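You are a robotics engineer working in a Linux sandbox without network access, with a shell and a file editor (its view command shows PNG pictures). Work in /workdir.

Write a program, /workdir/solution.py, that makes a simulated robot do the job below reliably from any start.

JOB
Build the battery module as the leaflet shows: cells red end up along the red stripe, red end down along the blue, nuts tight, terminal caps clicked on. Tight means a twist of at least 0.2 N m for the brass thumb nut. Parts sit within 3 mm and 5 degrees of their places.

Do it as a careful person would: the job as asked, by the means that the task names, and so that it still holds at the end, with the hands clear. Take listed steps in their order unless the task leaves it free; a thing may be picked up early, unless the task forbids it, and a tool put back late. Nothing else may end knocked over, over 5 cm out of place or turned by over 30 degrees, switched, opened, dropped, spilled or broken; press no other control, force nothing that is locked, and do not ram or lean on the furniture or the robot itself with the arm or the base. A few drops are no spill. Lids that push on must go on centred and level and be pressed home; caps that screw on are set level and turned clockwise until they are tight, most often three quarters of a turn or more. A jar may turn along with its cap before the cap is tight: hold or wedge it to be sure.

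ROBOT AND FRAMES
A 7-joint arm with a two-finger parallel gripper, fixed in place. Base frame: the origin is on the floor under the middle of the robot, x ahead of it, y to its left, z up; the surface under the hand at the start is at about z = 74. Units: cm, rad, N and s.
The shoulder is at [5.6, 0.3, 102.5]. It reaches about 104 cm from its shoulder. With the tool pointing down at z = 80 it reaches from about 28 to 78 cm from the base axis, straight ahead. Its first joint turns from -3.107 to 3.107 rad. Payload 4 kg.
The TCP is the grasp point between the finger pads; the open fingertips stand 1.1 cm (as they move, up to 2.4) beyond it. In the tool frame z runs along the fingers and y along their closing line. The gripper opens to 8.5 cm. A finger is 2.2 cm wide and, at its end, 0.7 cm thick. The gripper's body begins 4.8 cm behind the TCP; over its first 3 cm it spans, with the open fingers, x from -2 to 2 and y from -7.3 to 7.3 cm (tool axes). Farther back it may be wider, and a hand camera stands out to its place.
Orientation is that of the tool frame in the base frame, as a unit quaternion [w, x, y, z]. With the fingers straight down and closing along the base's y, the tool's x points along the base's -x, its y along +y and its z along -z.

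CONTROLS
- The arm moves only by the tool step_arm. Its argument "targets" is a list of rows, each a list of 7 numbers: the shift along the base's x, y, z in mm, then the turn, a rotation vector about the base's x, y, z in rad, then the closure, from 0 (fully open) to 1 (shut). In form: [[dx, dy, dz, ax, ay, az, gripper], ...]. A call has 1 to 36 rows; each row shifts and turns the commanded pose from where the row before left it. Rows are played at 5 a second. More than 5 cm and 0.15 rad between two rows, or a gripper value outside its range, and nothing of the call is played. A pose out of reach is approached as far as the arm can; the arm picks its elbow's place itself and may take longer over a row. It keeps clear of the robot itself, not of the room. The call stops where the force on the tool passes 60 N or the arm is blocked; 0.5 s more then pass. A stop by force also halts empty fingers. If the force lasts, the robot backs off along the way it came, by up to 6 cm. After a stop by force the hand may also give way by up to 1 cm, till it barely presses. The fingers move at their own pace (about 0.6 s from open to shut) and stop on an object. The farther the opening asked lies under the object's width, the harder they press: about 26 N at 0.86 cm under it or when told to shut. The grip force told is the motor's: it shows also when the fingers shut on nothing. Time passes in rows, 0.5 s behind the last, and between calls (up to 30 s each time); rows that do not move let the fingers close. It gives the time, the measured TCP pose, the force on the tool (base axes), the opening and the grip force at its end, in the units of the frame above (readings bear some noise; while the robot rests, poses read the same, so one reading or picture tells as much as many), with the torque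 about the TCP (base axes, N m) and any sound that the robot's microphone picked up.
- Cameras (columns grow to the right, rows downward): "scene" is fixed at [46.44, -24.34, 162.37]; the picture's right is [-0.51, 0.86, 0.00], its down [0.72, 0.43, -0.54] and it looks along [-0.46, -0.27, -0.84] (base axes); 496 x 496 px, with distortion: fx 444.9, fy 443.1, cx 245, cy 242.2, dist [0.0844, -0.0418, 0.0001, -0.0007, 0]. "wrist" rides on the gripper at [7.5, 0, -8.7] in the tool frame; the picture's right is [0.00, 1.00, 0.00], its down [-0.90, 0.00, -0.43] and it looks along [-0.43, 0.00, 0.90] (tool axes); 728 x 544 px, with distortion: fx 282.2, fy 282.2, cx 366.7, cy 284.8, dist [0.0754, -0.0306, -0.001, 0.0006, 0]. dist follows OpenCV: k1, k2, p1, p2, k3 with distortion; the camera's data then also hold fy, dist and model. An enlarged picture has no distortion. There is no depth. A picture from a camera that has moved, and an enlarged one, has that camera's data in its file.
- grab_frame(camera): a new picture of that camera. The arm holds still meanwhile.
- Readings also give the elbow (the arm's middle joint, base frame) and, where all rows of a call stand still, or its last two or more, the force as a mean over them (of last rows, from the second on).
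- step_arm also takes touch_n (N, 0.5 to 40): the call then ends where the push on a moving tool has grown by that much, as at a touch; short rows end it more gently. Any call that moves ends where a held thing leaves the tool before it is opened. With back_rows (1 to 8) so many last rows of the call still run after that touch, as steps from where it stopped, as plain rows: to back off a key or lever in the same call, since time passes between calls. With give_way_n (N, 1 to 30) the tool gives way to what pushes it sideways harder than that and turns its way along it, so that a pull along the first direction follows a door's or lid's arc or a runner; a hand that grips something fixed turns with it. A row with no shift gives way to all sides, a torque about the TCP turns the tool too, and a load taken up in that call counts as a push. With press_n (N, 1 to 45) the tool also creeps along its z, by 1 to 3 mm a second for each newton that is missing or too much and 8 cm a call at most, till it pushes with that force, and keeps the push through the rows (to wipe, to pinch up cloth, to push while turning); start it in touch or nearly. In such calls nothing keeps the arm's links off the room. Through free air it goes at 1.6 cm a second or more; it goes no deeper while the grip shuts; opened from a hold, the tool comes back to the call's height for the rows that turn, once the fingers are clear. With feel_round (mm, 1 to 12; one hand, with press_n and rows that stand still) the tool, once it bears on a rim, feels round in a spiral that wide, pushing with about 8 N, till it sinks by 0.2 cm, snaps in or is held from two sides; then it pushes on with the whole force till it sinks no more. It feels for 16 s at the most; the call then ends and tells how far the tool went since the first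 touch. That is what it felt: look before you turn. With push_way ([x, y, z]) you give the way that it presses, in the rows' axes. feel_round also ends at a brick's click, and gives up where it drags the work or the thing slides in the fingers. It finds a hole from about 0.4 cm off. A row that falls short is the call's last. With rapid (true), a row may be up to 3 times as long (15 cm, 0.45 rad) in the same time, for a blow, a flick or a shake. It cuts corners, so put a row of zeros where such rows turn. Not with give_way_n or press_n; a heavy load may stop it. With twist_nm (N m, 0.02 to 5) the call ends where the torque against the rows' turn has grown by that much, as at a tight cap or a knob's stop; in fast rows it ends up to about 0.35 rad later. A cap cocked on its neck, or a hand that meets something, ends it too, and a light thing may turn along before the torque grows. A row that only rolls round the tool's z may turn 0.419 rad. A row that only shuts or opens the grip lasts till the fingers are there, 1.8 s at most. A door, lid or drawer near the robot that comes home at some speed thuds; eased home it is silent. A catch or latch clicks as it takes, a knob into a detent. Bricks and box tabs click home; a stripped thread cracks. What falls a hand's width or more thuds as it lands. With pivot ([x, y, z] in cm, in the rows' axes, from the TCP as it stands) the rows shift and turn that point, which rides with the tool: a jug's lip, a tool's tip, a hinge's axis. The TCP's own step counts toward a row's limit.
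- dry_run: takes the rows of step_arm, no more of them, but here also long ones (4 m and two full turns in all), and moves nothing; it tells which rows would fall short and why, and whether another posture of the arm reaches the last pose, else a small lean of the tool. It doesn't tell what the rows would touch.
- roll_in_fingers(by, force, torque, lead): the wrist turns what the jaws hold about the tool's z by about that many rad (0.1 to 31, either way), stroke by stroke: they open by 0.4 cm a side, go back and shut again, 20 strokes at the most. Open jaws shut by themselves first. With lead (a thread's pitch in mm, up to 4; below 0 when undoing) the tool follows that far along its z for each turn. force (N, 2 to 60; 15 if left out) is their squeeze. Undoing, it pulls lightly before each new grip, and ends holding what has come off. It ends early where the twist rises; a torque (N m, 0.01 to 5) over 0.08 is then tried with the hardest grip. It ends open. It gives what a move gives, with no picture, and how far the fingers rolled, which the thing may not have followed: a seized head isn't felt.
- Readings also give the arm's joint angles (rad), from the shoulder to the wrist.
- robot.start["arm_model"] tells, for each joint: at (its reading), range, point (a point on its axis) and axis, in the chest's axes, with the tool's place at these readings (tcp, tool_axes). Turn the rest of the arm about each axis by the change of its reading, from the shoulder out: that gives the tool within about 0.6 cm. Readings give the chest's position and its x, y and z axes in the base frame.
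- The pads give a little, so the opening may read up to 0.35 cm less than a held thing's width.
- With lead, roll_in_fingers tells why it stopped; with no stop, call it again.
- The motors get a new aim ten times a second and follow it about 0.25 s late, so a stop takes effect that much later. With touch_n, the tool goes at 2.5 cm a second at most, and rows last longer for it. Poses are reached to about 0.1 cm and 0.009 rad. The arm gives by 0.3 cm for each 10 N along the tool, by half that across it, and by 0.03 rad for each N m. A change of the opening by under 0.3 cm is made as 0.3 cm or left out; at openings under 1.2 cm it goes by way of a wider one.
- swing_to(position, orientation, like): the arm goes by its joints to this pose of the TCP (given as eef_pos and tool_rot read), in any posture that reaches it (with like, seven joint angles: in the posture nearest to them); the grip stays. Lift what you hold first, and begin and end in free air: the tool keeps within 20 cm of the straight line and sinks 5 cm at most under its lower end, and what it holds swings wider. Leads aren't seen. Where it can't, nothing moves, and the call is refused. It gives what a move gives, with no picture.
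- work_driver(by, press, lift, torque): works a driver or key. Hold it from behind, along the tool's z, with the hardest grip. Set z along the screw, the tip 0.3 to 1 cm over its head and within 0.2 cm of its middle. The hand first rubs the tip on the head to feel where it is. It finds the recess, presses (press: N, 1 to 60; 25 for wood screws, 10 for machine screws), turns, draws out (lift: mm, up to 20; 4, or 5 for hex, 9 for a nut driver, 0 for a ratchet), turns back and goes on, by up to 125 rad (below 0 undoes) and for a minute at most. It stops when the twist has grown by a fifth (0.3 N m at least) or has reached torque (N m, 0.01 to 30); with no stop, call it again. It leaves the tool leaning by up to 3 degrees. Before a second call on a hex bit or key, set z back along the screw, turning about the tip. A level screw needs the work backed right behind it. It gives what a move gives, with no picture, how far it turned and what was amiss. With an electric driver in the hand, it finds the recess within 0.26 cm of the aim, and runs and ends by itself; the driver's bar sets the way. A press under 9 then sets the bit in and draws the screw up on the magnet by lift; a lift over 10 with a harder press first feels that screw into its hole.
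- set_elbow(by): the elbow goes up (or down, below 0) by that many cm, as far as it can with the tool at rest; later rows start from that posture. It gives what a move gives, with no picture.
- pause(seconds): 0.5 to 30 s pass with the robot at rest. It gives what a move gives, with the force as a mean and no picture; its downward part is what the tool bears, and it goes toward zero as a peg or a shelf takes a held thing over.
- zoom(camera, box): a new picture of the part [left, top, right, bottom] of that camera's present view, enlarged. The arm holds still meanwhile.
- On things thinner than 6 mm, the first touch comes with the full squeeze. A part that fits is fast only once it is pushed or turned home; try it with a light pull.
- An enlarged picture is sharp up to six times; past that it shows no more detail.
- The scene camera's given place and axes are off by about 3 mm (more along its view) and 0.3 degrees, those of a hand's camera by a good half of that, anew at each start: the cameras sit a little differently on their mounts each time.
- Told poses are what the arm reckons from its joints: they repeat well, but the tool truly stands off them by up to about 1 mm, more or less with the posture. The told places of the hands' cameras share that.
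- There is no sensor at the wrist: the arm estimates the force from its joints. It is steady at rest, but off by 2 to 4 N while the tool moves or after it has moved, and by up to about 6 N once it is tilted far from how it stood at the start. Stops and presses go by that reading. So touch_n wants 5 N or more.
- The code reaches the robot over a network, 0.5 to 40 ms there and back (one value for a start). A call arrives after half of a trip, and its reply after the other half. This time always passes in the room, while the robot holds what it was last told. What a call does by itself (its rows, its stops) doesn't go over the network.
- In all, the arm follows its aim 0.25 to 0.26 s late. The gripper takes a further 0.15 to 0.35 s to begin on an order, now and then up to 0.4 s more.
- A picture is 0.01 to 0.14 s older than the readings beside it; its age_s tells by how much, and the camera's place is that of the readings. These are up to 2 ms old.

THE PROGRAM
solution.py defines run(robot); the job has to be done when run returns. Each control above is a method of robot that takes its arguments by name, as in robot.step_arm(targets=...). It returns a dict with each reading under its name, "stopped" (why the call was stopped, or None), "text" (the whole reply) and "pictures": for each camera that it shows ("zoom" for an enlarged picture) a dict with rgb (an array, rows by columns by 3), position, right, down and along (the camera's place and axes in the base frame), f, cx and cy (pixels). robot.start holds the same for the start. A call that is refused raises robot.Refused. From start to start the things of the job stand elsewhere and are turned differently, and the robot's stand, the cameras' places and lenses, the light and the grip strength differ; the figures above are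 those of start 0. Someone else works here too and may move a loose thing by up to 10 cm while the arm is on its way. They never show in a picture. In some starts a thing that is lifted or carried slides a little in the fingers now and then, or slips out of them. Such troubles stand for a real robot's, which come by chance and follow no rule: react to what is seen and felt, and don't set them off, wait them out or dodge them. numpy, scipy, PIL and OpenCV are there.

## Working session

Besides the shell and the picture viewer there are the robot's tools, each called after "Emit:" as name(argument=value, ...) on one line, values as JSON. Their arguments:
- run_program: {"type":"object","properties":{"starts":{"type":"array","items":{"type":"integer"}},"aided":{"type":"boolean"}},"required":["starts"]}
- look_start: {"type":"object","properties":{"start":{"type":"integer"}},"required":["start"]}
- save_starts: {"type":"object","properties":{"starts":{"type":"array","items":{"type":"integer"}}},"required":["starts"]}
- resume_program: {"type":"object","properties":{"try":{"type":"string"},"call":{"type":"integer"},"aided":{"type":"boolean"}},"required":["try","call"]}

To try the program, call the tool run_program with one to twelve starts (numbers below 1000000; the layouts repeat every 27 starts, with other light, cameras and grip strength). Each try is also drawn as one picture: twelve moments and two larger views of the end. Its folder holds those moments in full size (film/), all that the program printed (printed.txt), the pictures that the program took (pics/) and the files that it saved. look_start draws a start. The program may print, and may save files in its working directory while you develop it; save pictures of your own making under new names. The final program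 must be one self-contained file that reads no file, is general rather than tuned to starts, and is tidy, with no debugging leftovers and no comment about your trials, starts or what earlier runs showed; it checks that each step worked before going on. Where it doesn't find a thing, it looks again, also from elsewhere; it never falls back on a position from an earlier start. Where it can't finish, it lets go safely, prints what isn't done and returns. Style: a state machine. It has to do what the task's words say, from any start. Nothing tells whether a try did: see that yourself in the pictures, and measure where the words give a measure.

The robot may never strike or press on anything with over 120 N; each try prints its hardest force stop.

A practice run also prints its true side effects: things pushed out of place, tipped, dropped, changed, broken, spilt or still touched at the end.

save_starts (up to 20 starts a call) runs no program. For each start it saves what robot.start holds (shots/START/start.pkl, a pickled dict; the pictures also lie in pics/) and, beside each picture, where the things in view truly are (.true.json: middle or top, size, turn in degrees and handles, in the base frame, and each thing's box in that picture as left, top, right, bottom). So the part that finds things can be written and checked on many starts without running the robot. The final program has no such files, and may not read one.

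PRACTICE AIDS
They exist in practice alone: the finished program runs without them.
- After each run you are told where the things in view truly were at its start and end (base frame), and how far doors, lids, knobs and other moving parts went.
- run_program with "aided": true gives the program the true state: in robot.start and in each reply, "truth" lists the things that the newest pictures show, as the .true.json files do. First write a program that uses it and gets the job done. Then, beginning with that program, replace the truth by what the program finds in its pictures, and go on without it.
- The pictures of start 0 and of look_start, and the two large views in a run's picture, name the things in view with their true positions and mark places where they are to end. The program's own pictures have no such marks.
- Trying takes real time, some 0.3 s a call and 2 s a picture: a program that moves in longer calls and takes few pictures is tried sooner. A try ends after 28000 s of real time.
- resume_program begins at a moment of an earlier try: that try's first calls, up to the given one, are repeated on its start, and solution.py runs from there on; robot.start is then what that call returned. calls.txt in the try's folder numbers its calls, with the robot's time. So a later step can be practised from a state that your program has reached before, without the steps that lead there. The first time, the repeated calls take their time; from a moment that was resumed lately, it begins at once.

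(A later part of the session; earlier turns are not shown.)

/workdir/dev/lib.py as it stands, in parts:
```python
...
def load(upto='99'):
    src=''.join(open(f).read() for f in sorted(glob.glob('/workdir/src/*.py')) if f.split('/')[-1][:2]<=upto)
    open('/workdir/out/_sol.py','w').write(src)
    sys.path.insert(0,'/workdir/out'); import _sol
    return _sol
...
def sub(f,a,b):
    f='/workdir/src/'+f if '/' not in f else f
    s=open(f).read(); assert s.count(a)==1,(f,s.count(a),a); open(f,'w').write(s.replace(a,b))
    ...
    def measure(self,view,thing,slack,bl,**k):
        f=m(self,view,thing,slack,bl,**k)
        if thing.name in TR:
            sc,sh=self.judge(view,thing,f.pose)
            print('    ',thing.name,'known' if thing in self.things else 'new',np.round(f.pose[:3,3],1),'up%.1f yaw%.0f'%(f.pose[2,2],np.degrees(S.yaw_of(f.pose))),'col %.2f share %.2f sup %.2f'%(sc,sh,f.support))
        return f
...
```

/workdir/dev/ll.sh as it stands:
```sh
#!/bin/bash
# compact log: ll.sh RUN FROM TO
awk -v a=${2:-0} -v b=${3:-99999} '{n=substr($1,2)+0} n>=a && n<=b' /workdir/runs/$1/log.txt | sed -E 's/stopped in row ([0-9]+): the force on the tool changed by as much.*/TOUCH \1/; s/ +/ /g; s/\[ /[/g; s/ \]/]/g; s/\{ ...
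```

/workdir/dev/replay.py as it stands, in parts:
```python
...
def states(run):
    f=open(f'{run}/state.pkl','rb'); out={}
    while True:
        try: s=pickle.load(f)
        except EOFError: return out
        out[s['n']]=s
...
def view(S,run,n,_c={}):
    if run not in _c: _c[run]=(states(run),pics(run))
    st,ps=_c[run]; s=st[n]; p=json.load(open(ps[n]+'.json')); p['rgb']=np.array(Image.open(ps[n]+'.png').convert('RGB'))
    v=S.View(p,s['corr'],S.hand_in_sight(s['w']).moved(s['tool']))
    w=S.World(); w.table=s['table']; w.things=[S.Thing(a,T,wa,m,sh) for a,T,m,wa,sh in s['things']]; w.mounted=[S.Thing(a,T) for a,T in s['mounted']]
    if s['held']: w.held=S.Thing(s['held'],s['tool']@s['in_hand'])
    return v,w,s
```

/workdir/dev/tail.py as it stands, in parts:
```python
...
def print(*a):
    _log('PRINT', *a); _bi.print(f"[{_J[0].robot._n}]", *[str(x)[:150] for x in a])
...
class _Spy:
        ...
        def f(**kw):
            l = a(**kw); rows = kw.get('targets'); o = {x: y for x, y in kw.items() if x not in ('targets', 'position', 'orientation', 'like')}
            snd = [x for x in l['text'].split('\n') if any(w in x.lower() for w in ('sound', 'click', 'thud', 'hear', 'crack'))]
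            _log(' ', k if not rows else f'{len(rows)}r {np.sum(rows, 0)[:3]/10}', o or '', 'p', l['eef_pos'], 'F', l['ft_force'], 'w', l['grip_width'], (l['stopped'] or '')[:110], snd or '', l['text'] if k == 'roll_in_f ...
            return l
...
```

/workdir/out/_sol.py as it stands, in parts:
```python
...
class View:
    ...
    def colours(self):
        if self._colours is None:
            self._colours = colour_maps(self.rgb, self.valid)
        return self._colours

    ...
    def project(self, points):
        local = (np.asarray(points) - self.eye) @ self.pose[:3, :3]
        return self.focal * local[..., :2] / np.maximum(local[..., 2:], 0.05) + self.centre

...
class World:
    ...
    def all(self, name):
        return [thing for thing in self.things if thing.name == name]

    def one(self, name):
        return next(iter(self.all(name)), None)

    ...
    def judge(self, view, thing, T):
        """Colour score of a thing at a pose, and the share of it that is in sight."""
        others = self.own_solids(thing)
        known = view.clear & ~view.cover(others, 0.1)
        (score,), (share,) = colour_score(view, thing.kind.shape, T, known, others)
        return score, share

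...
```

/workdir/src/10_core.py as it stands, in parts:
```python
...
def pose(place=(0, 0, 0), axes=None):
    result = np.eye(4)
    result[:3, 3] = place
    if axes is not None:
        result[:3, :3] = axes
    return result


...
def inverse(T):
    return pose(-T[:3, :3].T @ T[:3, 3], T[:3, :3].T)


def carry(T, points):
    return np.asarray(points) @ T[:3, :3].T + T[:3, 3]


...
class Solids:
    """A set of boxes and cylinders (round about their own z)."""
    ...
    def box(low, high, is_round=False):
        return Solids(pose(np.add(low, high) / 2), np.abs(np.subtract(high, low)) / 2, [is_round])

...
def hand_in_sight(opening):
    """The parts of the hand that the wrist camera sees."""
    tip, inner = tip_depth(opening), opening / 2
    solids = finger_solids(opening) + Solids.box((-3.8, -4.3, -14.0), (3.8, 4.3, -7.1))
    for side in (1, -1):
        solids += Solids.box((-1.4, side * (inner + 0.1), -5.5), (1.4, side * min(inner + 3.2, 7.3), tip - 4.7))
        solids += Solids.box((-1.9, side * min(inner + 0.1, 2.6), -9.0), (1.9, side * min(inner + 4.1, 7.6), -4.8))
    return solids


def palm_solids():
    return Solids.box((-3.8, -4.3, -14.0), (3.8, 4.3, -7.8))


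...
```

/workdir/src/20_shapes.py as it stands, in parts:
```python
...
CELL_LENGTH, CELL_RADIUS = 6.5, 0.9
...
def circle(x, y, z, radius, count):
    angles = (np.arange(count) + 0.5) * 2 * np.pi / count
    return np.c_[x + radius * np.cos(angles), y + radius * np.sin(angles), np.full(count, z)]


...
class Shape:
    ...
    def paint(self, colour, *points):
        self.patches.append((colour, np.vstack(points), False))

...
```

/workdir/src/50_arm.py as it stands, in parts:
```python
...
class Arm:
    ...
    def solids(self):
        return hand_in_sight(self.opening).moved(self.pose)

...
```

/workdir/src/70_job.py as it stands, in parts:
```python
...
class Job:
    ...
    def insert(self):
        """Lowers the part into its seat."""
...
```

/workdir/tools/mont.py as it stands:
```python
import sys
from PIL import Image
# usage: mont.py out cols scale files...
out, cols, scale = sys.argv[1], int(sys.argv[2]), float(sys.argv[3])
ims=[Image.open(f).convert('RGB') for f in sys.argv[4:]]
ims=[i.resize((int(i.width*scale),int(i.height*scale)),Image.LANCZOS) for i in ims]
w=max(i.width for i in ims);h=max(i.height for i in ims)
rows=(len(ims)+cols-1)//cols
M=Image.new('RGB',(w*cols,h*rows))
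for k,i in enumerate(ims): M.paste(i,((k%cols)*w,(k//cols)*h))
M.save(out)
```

```bash
cd /workdir; grep -A14 "roll_in_fingers" runs/011_start9/log.txt | grep -v "^\[" | sed -n '1,14p;38,56p' | cut -c1-330; W=220 dev/ll.sh 011_start9 409 436 | grep -v update | head -50; grep -i -o "\['[^]]*\(click\|sound\|thud\)[^]]*\]" runs/011_start*/log.txt | sort | uniq -c
```

```text
eef_pos: [-5.84, -57.84, 86.06]
tool_rot: [-0.011, 0.828, 0.561, -0.012]
ft_force: [1.0, 2.5, -1.2]
mean force: [0.51, 2.05, -1.67]
moment: [-0.38, 0.19, 0.16]
grip_width: 3.76
finger_force: 0.0
joint angles: [-1.295, 1.007, 1.045, 1.237, -0.82, 1.326, -2.808]
elbow: [15.0, -34.7, 124.49]
chest position: [-0.01, -0.01, 102.48]
chest axes: [[1.0, 0.0, 0.0], [0.0, 1.0, 0.0], [0.0, 0.0, 1.0]]
fingers rolled: 14.137
strokes: 6
eef_pos: [-5.85, -57.81, 85.79]
fingers rolled: 15.568
strokes: 7
eef_pos: [-5.88, -57.77, 85.49]
tool_rot: [-0.006, -0.379, 0.926, 0.009]
ft_force: [0.6, 2.2, -1.3]
mean force: [1.09, 1.89, -1.34]
moment: [-0.34, 0.17, 0.04]
grip_width: 3.88
finger_force: 0.1
joint angles: [-1.552, 0.859, 0.435, 1.218, -0.335, 1.141, -0.372]
elbow: [6.01, -31.99, 129.81]
chest position: [-0.01, -0.01, 102.48]
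chest axes: [[1.0, 0.0, 0.0], [0.0, 1.0, 0.0], [0.0, 0.0, 1.0]]
fingers rolled: 1.937
strokes: 3
stopped: the twist at the wrist rose to the torque asked for
--
eef_pos: [6.57, -66.84, 87.34]
tool_rot: [0.02, 0.658, 0.753, -0.018]
[409 1017s] 1r [-0.034 0.123 -0.015] p [-0.89, -59.21, 87.61] F [0.6, 0.4, 1.1] w 1.48 
[410 1018s] fit 410 red cap sup 0.68 sh 0.88 d [0.004 0.008 0.032] r [-0. 0.001 -0.] at [-0.871 -59.177 84.927]
[410 1018s] fit 410 red cap sup 0.68 sh 0.88 d [0.011 0.008 0.022] r [0.001 0.001 0.] at [-0.87 -59.184 84.938]
[410 1018s] fit 410 module sup 0.43 sh 0.15 d [0. -0.019 -0.008] r [-0. -0. -0.001] at [0.205 -62.168 73.931]
[411 1018s] 1r [0.03 0.016 0.034] p [-0.82, -59.11, 87.71] F [0.3, 0.9, 1.0] w 1.48 
[412 1019s] 1r [-0.008 -0.028 -0.027] p [-0.87, -59.21, 87.63] F [0.7, 1.0, -0.9] w 1.48 
[412 1019s] STATE insert red cap
[413 1019s] 11r [0.014 0.015 -2.037] T25 p [-0.81, -59.3, 86.28] F [2.3, 1.0, 9.8] w 1.48 ['heard: snap'] 
[413 1022s] STATE release red cap
[414 1022s] 2r [0. 0. 0.] p [-0.83, -59.28, 86.31] F [2.5, -0.2, -0.6] w 2.09 
[415 1024s] 2r [0. 0. 3.838] p [-0.82, -59.15, 89.37] F [1.2, 0.7, 1.2] w 2.09 
[416 1025s] 2r [0. 0. 0.] p [-0.84, -59.17, 89.4] F [1.2, 0.9, 1.5] w 8.47 
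[416 1026s] STATE verify red cap
[417 1026s] fit 417 red cap sup 0.78 sh 1.00 d [-0.042 -0.083 0.258] r [-0.003 -0.015 0.] at [-0.86 -59.232 83.68]
[417 1026s] STATE choose black cap
[417 1026s] STATE take black cap
[418 1026s] 12r [-27.995 17.814 -4.461] p [-28.76, -41.35, 84.92] F [2.5, 2.0, 1.4] w 8.47 
[419 1030s] STATE take black cap
[420 1030s] 4r [-0.082 -0.093 -3.735] p [-28.86, -41.5, 81.21] F [0.4, 0.5, 1.7] w 2.93 
[421 1032s] 10r [-0.007 0.029 -4.506] T9 p [-28.87, -41.44, 76.61] F [0.5, 0.3, 0.8] w 2.93 
[422 1034s] fit 422 black cap sup 0.77 sh 1.00 d [0.038 -0.008 -0.007] r [0. -0. 0.] at [-28.837 -41.45 73.996]
[423 1034s] 1r [0.038 -0.008 0.] p [-28.88, -41.45, 76.66] F [0.7, 0.2, 0.7] w 2.93 
[424 1035s] 2r [0. 0. 0.] p [-28.87, -41.43, 76.72] F [2.2, 0.5, 0.2] w 1.48 
[425 1036s] 3r [0. 0. 3.5] p [-28.9, -41.49, 80.22] F [0.7, 0.6, -0.5] w 1.48 
[425 1037s] STATE bring black cap
[426 1037s] 16r [30.138 -23.647 7.264] p [0.44, -64.83, 87.29] F [-9.7, 3.5, 0.1] w 1.48 
[427 1041s] 1r [0.818 -0.287 0.173] p [2.18, -65.37, 87.57] F [0.6, 0.9, -1.4] w 1.48 
[428 1042s] 1r [-0.922 0.253 -0.107] p [1.2, -65.15, 87.5] F [-0.7, 0.3, -1.8] w 1.48 
[429 1043s] fit 429 black cap sup 0.85 sh 0.86 d [-0.005 -0.077 -0.04] r [-0.011 -0.002 0.] at [1.264 -65.155 84.816]
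[429 1043s] fit 429 black cap sup 0.70 sh 0.99 d [0.099 -0.037 -0.181] r [-0.013 0.01 0.] at [1.211 -65.266 84.957]
[429 1043s] STATE align black cap
[430 1043s] 1r [-0.019 -0.155 0.2] p [1.19, -65.31, 87.74] F [0.9, -0.4, -0.3] w 1.48 
[431 1044s] 1r [0.01 0.011 -0.029] T9 p [1.21, -65.3, 87.69] F [0.0, 0.6, -0.3] w 1.48 
[432 1045s] fit 432 black cap sup 0.70 sh 0.89 d [-0.002 0.038 -0.023] r [0.021 -0.003 -0.] at [1.274 -65.312 85.029]
[432 1045s] fit 432 black cap sup 0.71 sh 0.89 d [-0.002 0.037 -0.024] r [0.023 -0.003 -0.] at [1.276 -65.312 85.03]
[432 1045s] fit 432 module sup 0.52 sh 0.32 d [-0.051 0.033 0.097] r [0.001 -0. 0.001] at [0.224 -62.31 74.037]
[433 1045s] 1r [0.025 0.016 0.072] p [1.21, -65.19, 87.76] F [1.0, 0.2, 0.5] w 1.48 
[434 1046s] 1r [0.013 -0.041 -0.003] p [1.17, -65.24, 87.66] F [-0.6, 0.0, 0.3] w 1.48 
[435 1046s] 1r [0.033 -0.016 0.047] p [1.31, -65.32, 87.83] F [0.9, 1.1, -0.6] w 1.48 
[436 1047s] 1r [-0.037 0.024 -0.038] p [1.32, -65.28, 87.73] F [2.1, 1.7, -1.8] w 1.48 
[436 1048s] STATE insert black cap
```

```bash
cd /workdir; cd runs/011_start9; python ../../tools/mont.py ../../out/m.png 3 0.62 v0357.jpg v0370.jpg v0382.jpg v0384.jpg v0394.jpg v0408.jpg
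```

```text
(no output)
```

View /workdir/out/m.png

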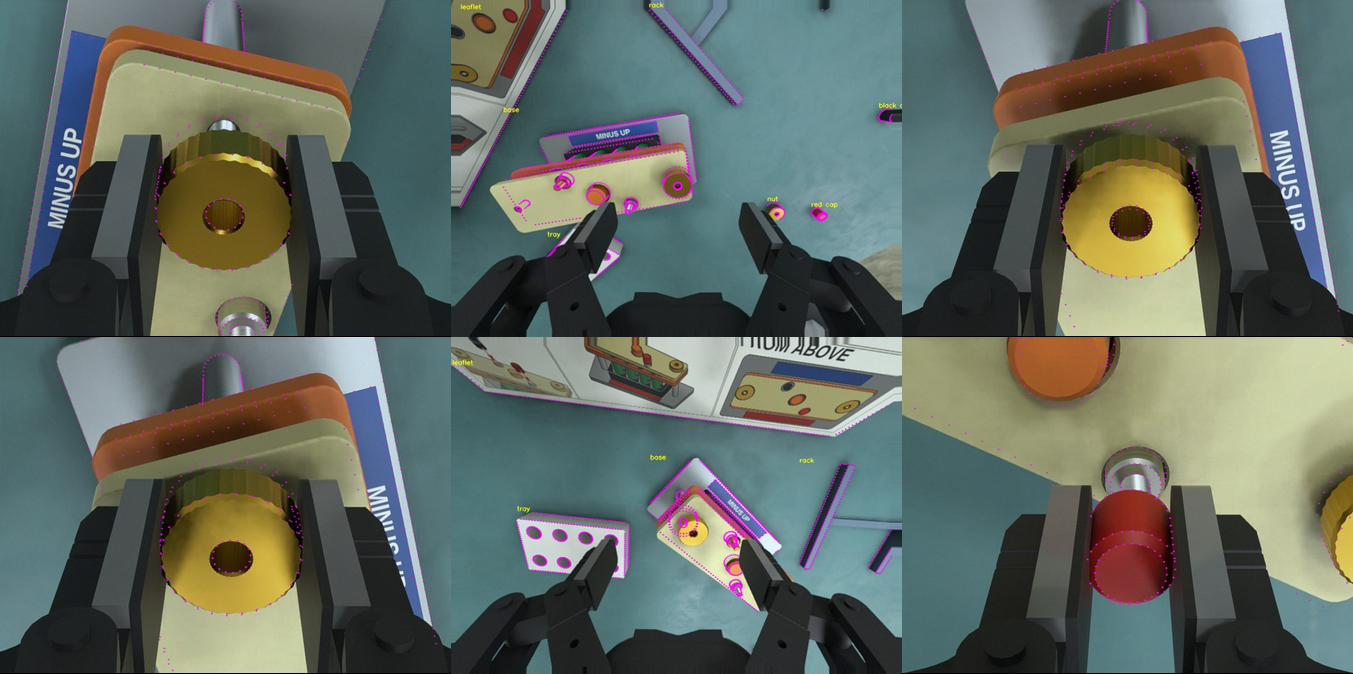

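```bash
cd /workdir; dev/ll.sh 011_start9 87 175 | grep -E "STATE (choose|set_down)|T6|update|fit" | cut -c1-160; echo; dev/ll.sh 011_start7 108 122; echo; dev/ll.sh 011_start3 44 58
```

```text
[87 130s] update 87 1.3s
[87 130s] fit 87 cell sup 0.56 sh 0.78 d [0.009 -0.003 0.127] r [-0.012 0.003 -0.] at [0.282 -64.61 82.103]
[87 130s] STATE choose cell 4 on the blue side
[89 134s] update 89 1.2s
[92 140s] fit 92 cell sup 0.84 sh 1.00 d [-0.022 0.019 0.002] r [-0. 0. -0.] at [19.557 -43.293 73.954]
[94 142s] STATE set_down cell 4 on the blue side
[96 150s] fit 96 cell sup 0.83 sh 1.00 d [0.014 -0.007 -0.056] r [0. 0.004 0.001] at [24.826 -42.711 77.968]
[96 150s] fit 96 cell sup 0.85 sh 1.00 d [0.176 -0.014 0.404] r [0.003 0.092 0.002] at [24.687 -42.742 77.894]
[96 150s] update 96 1.0s gone ['black cap[29.1 -59.4]'] new [] missing {'black cap': 1}
[98 151s] 5r [0.005 -0. -0.804] T6 p [30.17, -41.52, 76.43] F [1.4, 1.6, 0.9] w 1.82 TOUCH 5
[102 157s] update 102 1.3s gone ['leaflet[9.2 -83.5]'] new ['leaflet[7.7 -84.7]', 'black cap[-28.8 -41.4]'] missing {}
[102 157s] STATE choose cell 4 on the blue side
[105 170s] update 105 0.8s
[107 173s] update 107 1.0s gone ['bar[-2. -49.8]'] new [] missing {'bar': 1}
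[110 178s] fit 110 cell sup 0.89 sh 1.00 d [-0.113 -0.069 0.006] r [-0. 0. -0.006] at [24.756 -42.196 74.876]
[114 182s] STATE set_down cell 4 on the blue side
[116 183s] fit 116 cell sup 0.82 sh 0.96 d [-0.007 0.03 -0.003] r [0. 0.001 0.004] at [25.113 -42.58 77.844]
[116 183s] fit 116 cell sup 0.71 sh 0.91 d [-0.023 0.053 -0.273] r [0.005 -0.118 -0.003] at [25.141 -42.621 78.5]
[116 183s] update 116 0.5s gone ['nut[9.6 -47.3]'] new [] missing {'bar': 1, 'nut': 1}
[118 184s] 5r [-0.012 -0.054 -0.818] T6 p [28.01, -40.97, 76.62] F [0.9, 1.3, 1.5] w 1.79 
[122 190s] update 122 0.9s gone ['cell[28. -41.]'] new ['nut[9.6 -47.2]'] missing {'cell': 1, 'bar': 1}
[122 190s] STATE choose cell 4 on the blue side
[124 196s] update 124 0.8s gone [] new [] missing {'cell': 1, 'bar': 1}
[127 201s] fit 127 cell sup 0.85 sh 1.00 d [0.049 -0.02 0.037] r [-0. 0. -0.] at [-0.553 -40.014 73.975]
[130 205s] STATE set_down cell 4 on the blue side
[133 215s] fit 133 cell sup 0.83 sh 0.91 d [0.022 0.057 -0.016] r [-0. -0.036 0.002] at [-41.179 -29.97 77.837]
[133 215s] fit 133 cell sup 0.76 sh 0.93 d [0.219 0.055 0.197] r [0.004 0.154 0.002] at [-41.232 -29.834 78.449]
[133 215s] update 133 0.7s gone [] new [] missing {'cell': 1, 'bar': 1}
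[135 216s] 5r [0.021 -0.021 -0.848] T6 p [-39.21, -35.25, 76.47] F [1.7, 0.2, 2.2] w 1.79 
[139 222s] update 139 0.8s gone [] new [] missing {'cell': 1, 'bar': 1}
[139 222s] STATE choose cell 4 on the blue side
[142 234s] update 142 1.5s gone ['rack[-20.8 -64.7]'] new ['bar[-1.7 -50.]', 'rack[-21.9 -64.7]'] missing {'cell': 1}
[145 241s] fit 145 cell sup 0.74 sh 1.00 d [0.179 -0.123 -0.003] r [0. 0. -0.001] at [-41.023 -30.093 74.886]
[148 245s] STATE set_down cell 4 on the blue side
[150 249s] fit 150 cell sup 0.91 sh 0.90 d [-0.005 -0.05 -0.104] r [-0.005 -0.021 -0.] at [-41.941 -37.949 83.575]
[150 249s] fit 150 cell sup 0.89 sh 0.91 d [-0.071 -0.05 -0.09] r [-0.005 -0.014 -0.] at [-41.974 -37.875 83.562]
[150 249s] update 150 0.6s gone [] new [] missing {'cell': 1}
[152 251s] 4r [-0.004 0.011 -0.787] T6 p [-41.45, -39.46, 79.49] F [2.1, 1.0, 2.3] w 1.79 
[156 256s] update 156 0.6s gone [] new [] missing {'cell': 1}
[156 256s] STATE choose cell 4 on the blue side
[158 261s] update 158 0.7s gone [] new [] missing {'cell': 1}
[161 266s] fit 161 cell sup 0.86 sh 1.00 d [0.009 0.062 0.004] r [0. 0. -0.] at [-42.017 -38.094 80.496]
[166 275s] fit 166 cell sup 0.71 sh 1.00 d [0.003 -0.032 0.107] r [0. 0.008 -0.] at [2.283 -66.132 91.15]
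[166 275s] fit 166 cell sup 0.66 sh 1.00 d [-0.033 -0.028 0.147] r [0.001 0.06 -0.] at [2.223 -66.092 91.108]
[166 275s] update 166 1.1s gone ['black cap[-28.9 -41.5]'] new [] missing {'cell': 1, 'black cap': 1}
[169 280s] fit 169 cell sup 0.72 sh 1.00 d [-0.004 0.009 -0.063] r [-0.006 -0.001 0.] at [2.272 -66.357 84.612]
[169 280s] fit 169 cell sup 0.73 sh 1.00 d [-0.013 0.009 -0.052] r [-0.006 0. -0.] at [2.264 -66.352 84.602]
[169 280s] fit 169 module sup 0.82 sh 0.38 d [-0.054 0.02 0.047] r [-0.002 0.002 0.003] at [0.264 -62.36 74.025]
[175 288s] update 175 1.1s gone [] new [] missing {'cell': 1, 'black cap': 1}
[175 288s] fit 175 cell sup 0.50 sh 0.76 d [0.011 0.041 -0.014] r [-0.019 0.013 -0.] at [2.379 -66.102 81.997]
[175 288s] STATE choose cell 1 on the red side

[108 172s] 2r [0. 0. 0.] p [46.17, 18.94, 85.0] F [3.6, -2.1, 1.1] w 8.51 
[109 173s] update 109 0.8s
[109 173s] STATE choose cell 4 on the blue side
[109 173s] STATE take cell 4 on the blue side
[110 173s] 36r [1.357 -3.161 -0.812] p [47.49, 15.71, 84.08] F [0.8, -0.5, -0.6] w 8.51 
[111 182s] 13r [0.334 -0.898 -0.226] p [47.82, 14.84, 83.81] F [0.3, -1.9, -0.3] w 8.51 
[112 185s] update 112 1.0s
[112 185s] STATE take cell 4 on the blue side
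[113 185s] 3r [-0.036 0.143 0.] p [47.79, 14.97, 83.86] F [0.7, -0.9, 0.4] w 3.24 
[114 188s] 15r [0.011 0.023 -7.406] T9 p [47.83, 15.01, 76.48] F [0.2, -2.1, -0.2] w 3.24 
[115 191s] fit 115 cell sup 0.76 sh 1.00 d [-0.004 -0.019 -0.] r [-0. -0. 0.002] at [48.215 14.076 74.893]
[116 191s] 2r [0. 0. 0.] p [47.81, 15.01, 76.48] F [0.5, -2.2, 0.2] w 1.79 
[117 193s] 5r [0. 0. 7.2] p [47.8, 14.97, 83.67] F [0.7, -0.6, 0.1] w 0.85 stopped in row 5: the held thing left the tool; the commanded pose is now the measured one 
[117 194s] PRINT Setback in take: stopped in row 5: the held thing left the tool; the commanded pose is now the measured one
[117 194s] STATE recover cell 4 on the blue side
[118 194s] 2r [0. 0. 4.137] p [47.8, 14.97, 87.79] F [1.5, -1.5, 0.0] w 0.85 
[119 195s] 2r [0. 0. 0.] p [47.8, 14.98, 87.77] F [1.5, -1.4, 0.4] w 8.51 
[120 197s] update 120 0.9s gone [] new ['cell[48.6 12.5]'] missing {}
[120 197s] STATE choose cell 4 on the blue side
[120 197s] STATE take cell 4 on the blue side
[121 197s] 4r [1.844 -4.406 -3.9] p [49.59, 10.56, 83.85] F [1.2, -1.8, 0.2] w 8.51 
[122 200s] update 122 1.0s
[122 200s] STATE take cell 4 on the blue side

[44 77s] fit 44 cell sup 0.71 sh 0.78 d [0.035 -0.009 0.004] r [0. 0. -0.] at [65.623 -33.38 80.906]
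[45 77s] 2r [0. 0. 0.] p [65.57, -33.38, 81.79] F [-0.8, -1.1, -0.3] w 1.8 
[46 78s] 5r [0. 0. 7.2] p [65.59, -33.39, 88.95] F [0.0, 0.4, -2.5] w 1.8 
[46 80s] STATE bring cell 1 on the blue side
[47 80s] 35r [-21.312 -14.183 3.195] p [44.25, -47.62, 92.2] F [-1.2, 0.1, -1.4] w 1.8 
[48 87s] fit 48 cell sup 0.85 sh 0.92 d [-0.001 0.059 -0.125] r [-0.009 -0.007 -0.] at [44.179 -47.611 91.441]
[48 87s] fit 48 cell sup 0.85 sh 0.92 d [-0.003 0.059 -0.122] r [-0.01 -0.007 -0.] at [44.181 -47.61 91.438]
[48 87s] update 48 1.0s gone ['cell[69.3 -27.2]', 'bar[72.1 -48.1]'] new ['bar[28. -44.4]', 'red cap[34.7 -46.3]'] missing {'cell': 1, 'nut': 1}
[48 87s] STATE align cell 1 on the blue side
[49 87s] 1r [-0.082 0.15 0.018] p [44.14, -47.45, 92.19] F [0.6, -0.4, -2.1] w 1.8 
[50 89s] 14r [0.026 0.015 -6.806] T9 p [44.2, -47.46, 85.35] F [-0.4, 0.7, -0.4] w 1.8 
[51 92s] fit 51 cell sup 0.66 sh 0.92 d [0.013 0.002 -0.067] r [0.001 -0.006 -0.] at [44.118 -47.471 84.658]
[51 92s] fit 51 cell sup 0.66 sh 0.92 d [0.021 0.002 -0.078] r [0.001 -0.007 -0.] at [44.112 -47.476 84.668]
[51 92s] fit 51 module sup 0.84 sh 0.43 d [0.021 0.011 0.02] r [0. 0.001 0.001] at [48.395 -46.32 74.005]
[52 92s] 1r [0.181 -0.131 -0.045] p [44.37, -47.58, 85.31] F [-0.5, -0.6, -1.2] w 1.8 
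[52 93s] STATE insert cell 1 on the blue side
[53 93s] 15r [-0.001 0.014 -2.833] T10 p [44.32, -47.58, 82.84] F [-2.2, 1.0, 4.9] w 1.8 
[53 97s] STATE release cell 1 on the blue side
[54 97s] 2r [0. 0. 0.] p [44.32, -47.56, 82.85] F [-0.7, -0.2, -1.0] w 2.32 
[55 98s] 3r [0. 0. 6.929] p [44.34, -47.57, 89.41] F [-0.6, 1.4, -1.0] w 2.32 
[56 99s] 2r [0. 0. 0.] p [44.34, -47.61, 89.38] F [-0.4, 0.5, 0.3] w 8.48 
[56 101s] STATE verify cell 1 on the blue side
[57 101s] update 57 1.0s gone ['cell[71.6 -32.7]', 'cell[69.7 -35.8]', 'cell[67.4 -30.3]'] new [] missing {'cell': 4, 'nut': 1}
[57 101s] fit 57 cell sup 0.64 sh 0.84 d [-0.18 -0.144 0.59] r [-0.01 -0.004 -0.] at [44.106 -47.754 82.579]
[57 101s] PRINT Setback in verify: the cell 1 on the blue side is not in its place
[57 101s] STATE recover cell 1 on the blue side
[58 101s] 2r [0. 0. 0.] p [44.34, -47.61, 89.38] F [-0.4, 0.5, 0.4] w 8.48 
```

```bash
cd /workdir; cd runs; python ../tools/mont.py ../out/m.png 3 0.66 011_start9/v0122.jpg 011_start9/v0107.jpg 011_start9/v0116.jpg 011_start9/v0102.jpg 011_start3/v0057.jpg 011_start3/v0048.jpg
```

```text
(no output)
```

View /workdir/out/m.png

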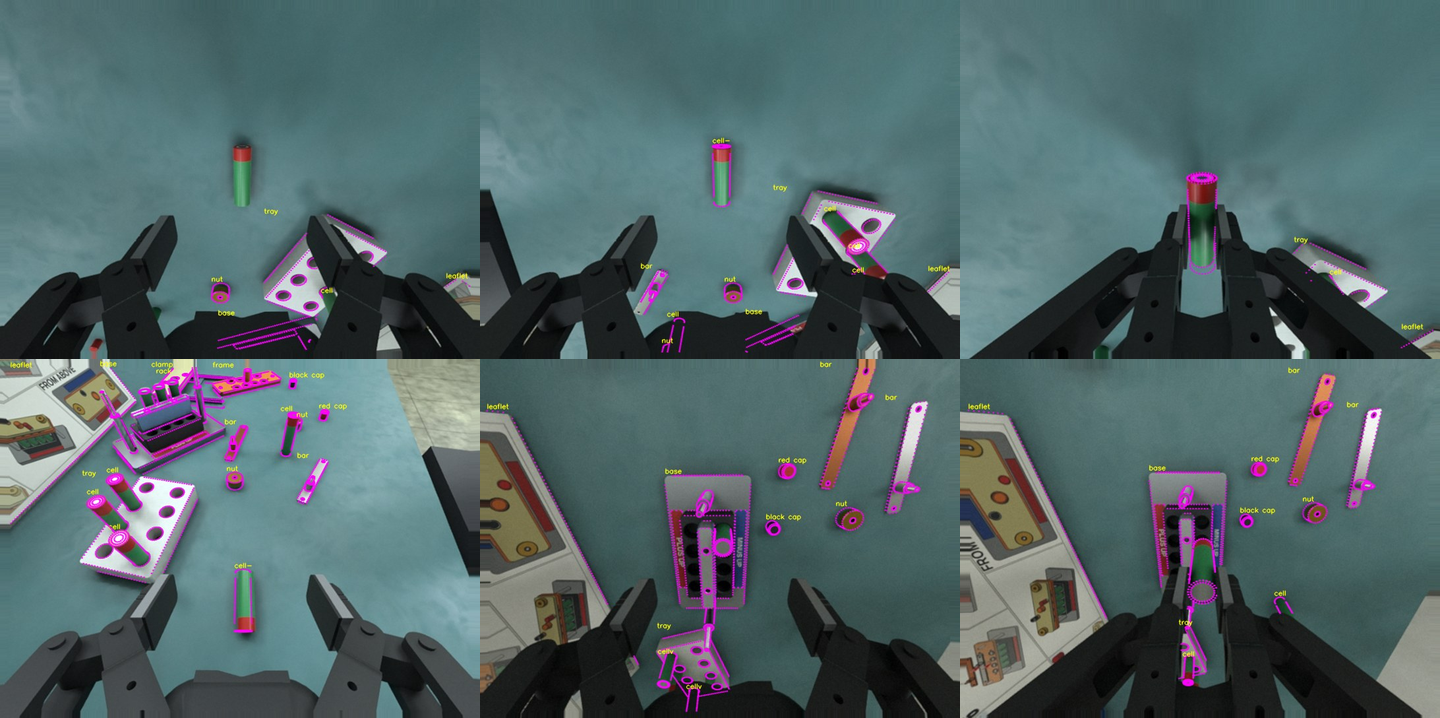

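```bash
cd /workdir; python - <<'E'
import sys; sys.path.insert(0,'dev')
from lib import *
sub('10_core.py','''Solids.box((-3.8, -4.3, -14.0), (3.8, 4.3, -7.1))
''','''palm_solids() + Solids.box((-2.0, -4.0, -9.0), (2.0, 4.0, -5.5))
''')
S=load(); import replay
np.set_printoptions(precision=2,suppress=True,linewidth=150)
v,w,s=replay.view(S,'runs/011_start9',122)
for t in w.all('cell'):
    if abs(t.pose[2,2])<.5:
        print(t.middle,w.judge(v,t,t.pose)); f=w.measure(v,t,.35,w.solids(but=[t])); print(f.pose[:3,3]-t.pose[:3,3],f.support,w.judge(v,t,f.pose))
print(v.rgb[270,350:385].astype(int)[::2].T)
print(v.colours['green'][270,350:385][::2])
E
sed -n '/^def cell_shape/,/^def [a-z_]*(/p;/^def nut_shape/,/^def [a-z_]*(/p;/^def cap_shape/,$p' src/20_shapes.py; sed -n '/^class Shape/,/^def [a-z_]*shape/p' src/20_shapes.py
```

```text
[ 28.   -41.    74.88] (np.float64(0.4843298738943437), np.float64(1.0))
[-0.03 -0.   -0.01] 0.8401155226688454 (np.float64(0.4843298738943437), np.float64(1.0))
[[ 75  72  66  59  65  84  94 103  95  92  79  65  53  46  47  58  68  76]
 [102  99 118 139 150 161 167 173 164 162 151 138 128 116 105  92  89  96]
 [104 100  96  89  98 112 122 132 123 119 106  90  79  71  69  79  91  98]]
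[0. 0. 1. 1. 1. 1. 1. 1. 1. 1. 1. 1. 1. 1. 1. 1. 0. 0.]
def cell_shape():
    shape = Shape()
    shape.rod(0, 0, 0, CELL_LENGTH, CELL_RADIUS)
    shape.edges[:, 6] = 1.0
    shape.ring(0, 0, CELL_LENGTH, 0.66)
    shape.ring(0, 0, CELL_LENGTH, 0.405, 0.5)
    shape.ring(0, 0, 0, 0.736)
    shape.paint('green', *(circle(0, 0, z, CELL_RADIUS, 8) for z in (0.5, 1.4, 2.6, 3.8)))
    shape.paint('not red', circle(0, 0, 0, 0.8, 8))
    shape.paint('red', circle(0, 0, 6.0, CELL_RADIUS, 10), circle(0, 0, CELL_LENGTH, 0.78, 10))
    shape.paint('metal', circle(0, 0, 0, 0.35, 6), circle(0, 0, CELL_LENGTH, 0.3, 6))
    shape.surround(*(circle(0, 0, z, 1.35, 10) for z in (0, 3.25, CELL_LENGTH)), colour='not cell')
    return shape


def frame_shape():
def nut_shape():
    shape = Shape()
    shape.rod(0, 0, 0, 1.4, 1.29, 1.257)
    shape.ring(0, 0, 1.4, 0.34, 1.5)
    shape.ring(0, 0, 0, 0.34, 1.5)
    shape.paint('yellow', *(circle(0, 0, z, r, 10) for z, r in ((1.4, 0.9), (0.7, 1.29), (0, 0.9))))
    shape.surround(circle(0, 0, 0, 1.75, 14), circle(0, 0, 1.4, 1.75, 14))
    return shape


def cap_shape(colour):
def cap_shape(colour):
    shape = Shape()
    shape.rod(0, 0, 0, 1.5, 0.75, 0.6)
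    shape.ring(0, 0, 1.35, 0.75, 0.7)
    shape.paint(colour, circle(0, 0, 1.5, 0.4, 8), circle(0, 0, 0.5, 0.75, 10), circle(0, 0, 1.0, 0.75, 10),
                circle(0, 0, 0, 0.55, 8))
    shape.surround(circle(0, 0, 0, 1.2, 12), circle(0, 0, 1.4, 1.2, 12))
    return shape


def tray_shape():
    shape = Shape()
    shape.slab(14.8, 8.8, 0, 2.4, 0.6)
    for x, y in TRAY_HOLES:
        shape.ring(x, y, 2.4, 0.97, 0.5)
    top = lattice((-6.9, -3.6, 0, 3.6, 6.9), (-3.9, -1.3, 0, 1.3, 3.9), 2.4)
    shape.paint('tray or cell', top)
    shape.paint('metal', top)
    shape.surround(border(16.0, 10.0, (0, 2.4), 2.0)[0], colour='ground or cell')
    return shape


def rack_shape():
    shape = Shape()
    shape.solids += Solids.box((-6.2, -0.6, 0), (6.2, 0.6, 0.8))
    for side in (1, -1):
        rail = Shape()
        rail.slab(0.95, 16.8, 0, 1.2, 0.2)
        shape.include(rail, at(6.2 * side))
    shape.paint('blue', lattice((-6.2, 6.2), spread(7.8, 11), 1.2))
    shape.paint('blue', lattice(spread(4.8, 7), 0, 0.8))
    shape.surround(lattice((-7.5, -4.9, 4.9, 7.5), (-7.5, -5, -2.5, 2.5, 5, 7.5), 0.6),
                   lattice((-6.2, 6.2), (-9.2, 9.2), 0.6), lattice((-3, 0, 3), (-1.5, 1.5), 0.4), colour='table')
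    return shape


def leaflet_shape():
    """The stand with the leaflet. Its origin is the middle of the front foot; it leans toward +y."""
    face = Shape()
    face.solids += Solids.box((-21.2, 0, -0.4), (21.2, 29.7, 0))
    face.outline(42.4, 29.7, 0, 0.5, y=14.85)
    lean = about_x(1.1)
    shape = Shape()
    shape.include(face, lean)
    shape.solids += Solids.box((-21.2, 6.0, 0), (21.2, 19.0, 11.0))
    shape.paint('not table', carry(lean, lattice(spread(20.0, 11), (0.9, 5.0, 12.0), 0)))
    shape.paint('paper', carry(lean, lattice(spread(20.0, 14), (0.6, 2.0), 0)))
    shape.surround(lattice(spread(20.0, 14), -1.0, 0))
    shape.surround(lattice((-22.6, 22.6), (0, 0.7, 1.5), 0))
    return shape


@dataclass(frozen=True)
class Kind:
    shape: Shape
    count: int
    seed: tuple             # colour by which it is sought, and the heights at which that shows
    rests: tuple            # the poses in which it can stand or lie on the table
    span: float             # turn about the vertical after which it looks the same
    radius: float


def on_side(radius):
    return at(z=radius) @ about_y(np.pi / 2)


UPRIGHT = np.eye(4)
KINDS = {
    'leaflet': Kind(leaflet_shape(), 1, ('paper', (0.0,)), (UPRIGHT,), 2 * np.pi, 22.0),
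    'base': Kind(base_shape(), 1, ('dark', (3.6,)), (UPRIGHT,), 2 * np.pi, 11.0),
    'frame': Kind(frame_shape(), 1, ('orange', (1.5,)), (at(z=0.6),), np.pi, 9.3),
    'clamp': Kind(clamp_shape(), 1, ('yellow', (2.0,)), (at(z=1.2),), np.pi, 9.2),
    'tray': Kind(tray_shape(), 1, ('tray or cell', (2.4,)), (UPRIGHT,), np.pi, 8.6),
    'cell': Kind(cell_shape(), 8, ('cell', (0.9, 3.5, 6.5)), (UPRIGHT, RED_END_DOWN, on_side(0.9)), 0.0, 0.9),
    'cooler': Kind(cooler_shape(), 1, ('metal', (2.6,)), (UPRIGHT,), np.pi, 5.3),
    'bar': Kind(bar_shape(), 2, ('bar', (0.3,)), (UPRIGHT,), np.pi, 5.9),
    'nut': Kind(nut_shape(), 2, ('yellow', (1.4,)), (UPRIGHT,), 0.0, 1.3),
    'red cap': Kind(cap_shape('red'), 1, ('red', (1.3,)), (UPRIGHT,), 0.0, 0.75),
    'black cap': Kind(cap_shape('dark'), 1, ('dark', (1.3,)), (UPRIGHT,), 0.0, 0.75),
    'rack': Kind(rack_shape(), 1, ('blue', (0.8,)), (UPRIGHT,), np.pi, 10.5),
}
class Shape:
    """What a part looks like: solids, edges, round walls and patches of colour."""

    def __init__(self):
        self.solids = Solids()
        self.edges = np.zeros((0, 7))        # point, direction, weight
        self.walls = []                      # pose, radius and length of each cylinder
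        self.patches = []                    # colour, points, whether they lie beside the part
        self._sight = None

    def add_edges(self, points, ways, weight):
        self.edges = np.vstack([self.edges, np.c_[points, ways, np.full(len(points), weight)]])

    def ring(self, x, y, z, radius, weight=1.0):
        points = circle(x, y, z, radius, 16 if radius < 0.5 else 28)
        self.add_edges(points, np.cross(UP, unit(points - (x, y, z))), weight)

    def outline(self, length, width, z, corner, y=0.0, weight=1.0):
        points, ways = border(length, width, z, 0.4, corner)
        self.add_edges(points + (0, y, 0), ways, weight)

    def slab(self, length, width, bottom, top, corner):
        self.solids += Solids.box((-length / 2, -width / 2, bottom), (length / 2, width / 2, top))
        self.outline(length, width, top, corner)
        self.outline(length, width, bottom, corner, weight=0.4)

    def rod(self, x, y, bottom, top, radius, top_radius=None):
        chamfer = 0.0 if top_radius is None else radius - top_radius
        self.solids += Solids.box((x - radius, y - radius, bottom), (x + radius, y + radius, top - chamfer), True)
        self.walls.append((at(x, y, bottom), radius, top - chamfer - bottom))
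        self.ring(x, y, top, radius - chamfer)
        self.ring(x, y, bottom, radius, 0.4)

    def paint(self, colour, *points):
        self.patches.append((colour, np.vstack(points), False))

    def surround(self, *points, colour='ground'):
        self.patches.append((colour, np.vstack(points), True))

    def include(self, other, T):
        """Adds another part's solids and edges."""
        self.solids += other.solids.moved(T)
        self.edges = np.vstack([self.edges, np.c_[carry(T, other.edges[:, :3]),
                                                  other.edges[:, 3:6] @ T[:3, :3].T, other.edges[:, 6]]])
        self.walls += [(T @ place, radius, length) for place, radius, length in other.walls]

    def edges_from(self, eye):
        """The fixed edges and the outlines of the round walls, as seen from eye."""
        edges = [self.edges]
        for T, radius, length in self.walls:
            x, y, _ = carry(inverse(T), eye)
            if np.hypot(x, y) > 1.3 * radius:
                heights = np.linspace(0.12, 0.88, max(3, int(length / 0.22))) * length
                for side in (1, -1):
                    angle = np.arctan2(y, x) + side * np.arccos(radius / np.hypot(x, y))
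                    points = carry(T, lattice(radius * np.cos(angle), radius * np.sin(angle), heights))
                    edges.append(np.c_[points, np.tile([*T[:3, 2], 1.0], (len(points), 1))])
        return np.vstack(edges)

    @property
    def spots(self):
        return np.vstack([points for _, points, _ in self.patches])

    @property
    def sight(self):
        """For each of DIRECTIONS, which spots show their colour."""
        if self._sight is None:
            columns = []
            for _, points, beside in self.patches:
                starts, rays = np.tile(points, (len(DIRECTIONS), 1)), np.repeat(DIRECTIONS * 60, len(points), 0)
                if beside:
                    hidden = self.solids.crossed(starts - rays, starts + rays, 0.2)
                else:
                    hidden = self.solids.crossed(starts + rays / 120, starts + rays, 0.15)
                columns.append(~hidden.reshape(len(DIRECTIONS), -1))
            self._sight = np.hstack(columns)
        return self._sight


def away_from(points, holes, radius):
    return points[np.all(np.linalg.norm(points[:, None, :2] - np.array(holes), axis=2) > radius, axis=1)]


def spread(half, count):
    return np.linspace(-half, half, count)


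def base_shape():
```

```bash
cd /workdir; python - <<'E'
import sys; sys.path.insert(0,'dev')
from lib import *
sub('20_shapes.py',"shape.paint('metal', circle(0, 0, 0, 0.35, 6), circle(0, 0, CELL_LENGTH, 0.3, 6))","shape.paint('not cell', circle(0, 0, 0, 0.35, 6), circle(0, 0, CELL_LENGTH, 0.3, 6))")
S=load(); import replay
np.set_printoptions(precision=2,suppress=True,linewidth=150)
# the most side-on, sharpest views of nuts
c=[]
for run in ('runs/011_start9','runs/011_start7','runs/011_start3'):
    for n,s in replay.states(run).items():
        E=s['tool']@S.pose((7.5,0,-8.7))
        for a,T,*_ in s['things']:
            if a=='nut':
                d=T[:3,3]-E[:3,3]; loc=S.carry(S.inverse(s['tool']),T[:3,3])-(7.5,0,-8.7); z=loc@(-.43,0,.9); u=loc[1]/z; vv=loc@(-.9,0,-.43)/z
                if z>0 and abs(u)<1.1 and -0.9<vv<0.1: c.append((np.hypot(d[0],d[1])/np.linalg.norm(d)**2/z,run,n,T))
c.sort(key=lambda x:-x[0]); ims=[]
for _,run,n,T in c[:3]:
    v,w,s=replay.view(S,run,n); u,vv=v.project(T[:3,3]+(0,0,.7)); 
    M=np.array([[5,0,200-5*u],[0,5,200-5*vv]]); ims.append(cv2.warpAffine(v.rgb,M,(400,400),flags=cv2.INTER_CUBIC))
for run,n in (('runs/011_start9',357),('runs/011_start9',384),('runs/011_start9',408)):
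    v,w,s=replay.view(S,run,n); u,vv=v.project(w.held.middle if n<400 else S.carry(w.one('base').pose,(7.6,0,9.6)))
    M=np.array([[1.4,0,200-1.4*u],[0,1.4,200-1.4*vv]]); ims.append(cv2.warpAffine(v.rgb,M,(400,400),flags=cv2.INTER_CUBIC))
cv2.imwrite('out/m.png',np.clip(np.vstack([np.hstack(ims[:3]),np.hstack(ims[3:])])*1.2,0,255).astype(np.uint8)[...,::-1])
E
cat dev/geofit.py | head -50
```

```text
import numpy as np, cv2, pickle, sys
from scipy.spatial.transform import Rotation as Rot
from scipy.optimize import least_squares
from scipy.ndimage import map_coordinates
def circ(x,y,z,r,n=24):
    a=np.arange(n)*2*np.pi/n
    return np.c_[x+r*np.cos(a),y+r*np.sin(a),np.full(n,z)], np.c_[-np.sin(a),np.cos(a),0*a]
def rect(x,y,z,L,W,m=0.7,nl=20,nw=8):
    P=[];T=[]
    for s in (1,-1):
        for u in np.linspace(-1,1,nl): P.append([x+u*(L/2-m),y+s*W/2,z]);T.append([1,0,0])
        for u in np.linspace(-1,1,nw): P.append([x+s*L/2,y+u*(W/2-m),z]);T.append([0,1,0])
    return np.array(P),np.array(T,float)
def cat(l): return np.vstack([a for a,b in l]),np.vstack([b for a,b in l])
def cam(l,c):
    p=l['pic']; Rc=np.array([p['right'],p['down'],p['along']]).T
    u,_,vt=np.linalg.svd(Rc); Rc=u@vt
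    return np.array(p['position'])+Rc@c[:3], Rc@Rot.from_rotvec(c[3:]).as_matrix(), p['f'],p['cx'],p['cy']
def proj(C,P):
    q=(P-C[0])@C[1]; return np.c_[C[2]*q[:,0]/q[:,2]+C[3],C[2]*q[:,1]/q[:,2]+C[4]]
def world(M,d):
    P,T=M; R=Rot.from_euler('z',d['yaw'],degrees=True).as_matrix()
    return P@R.T+[d['x'],d['y'],74],T@R.T
def search(img,uv,n,rad):
    s=np.arange(-rad-1,rad+1.01,0.5)
    X=uv[:,None,:]+s[None,:,None]*n[:,None,:]
    v=np.stack([map_coordinates(img[...,c],[X[...,1],X[...,0]],order=1,mode='nearest') for c in range(3)],-1)
    g=np.linalg.norm(v[:,2:]-v[:,:-2],axis=-1); s=s[1:-1]
    k=np.clip(np.argmax(g*np.exp(-0.5*(s/(rad*0.8))**2),1),1,len(s)-2); i=np.arange(len(k))
    a,b,c=g[i,k-1],g[i,k],g[i,k+1]
    off=np.clip(0.5*(a-c)/np.minimum(a-2*b+c,-1e-6),-1,1)*0.5
    ok=(b>0.015)&(b>=a)&(b>=c)&(uv[:,0]>3)&(uv[:,1]>3)&(uv[:,0]<img.shape[1]-4)&(uv[:,1]<img.shape[0]-4)
    return uv+(s[k]+off)[:,None]*n, ok
def fit(jobs,c0,freecam,rads=(10,7,5,3,2,2)):
    # jobs: list of (views, modelfn, dict, freekeys)
    c=np.array(c0,float)
    imgs={id(l):cv2.GaussianBlur(np.sqrt(l['pic']['rgb'].astype(np.float32)/255),(0,0),0.8) for j in jobs for l in j[0]}
    for it,rad in enumerate(rads):
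        obs=[]
        for views,fn,d,free in jobs:
            P,T=world(fn(d),d)
            for l in views:
                C=cam(l,c); uv=proj(C,P); t=proj(C,P+0.01*T)-uv; n=np.c_[-t[:,1],t[:,0]]; n/=np.linalg.norm(n,axis=1)[:,None]
                obs.append((*search(imgs[id(l)],uv,n,rad),n))
        keys=[(j,k) for j,job in enumerate(jobs) for k in ['x','y','yaw']+(job[3] if it>0 else [])]
        x0=np.array([jobs[j][2][k] for j,k in keys]+(list(c) if freecam else []))
        def res(x):
            for (j,k),v in zip(keys,x): jobs[j][2][k]=v
            cc=x[len(keys):] if freecam else c
            r=[];i=0
```

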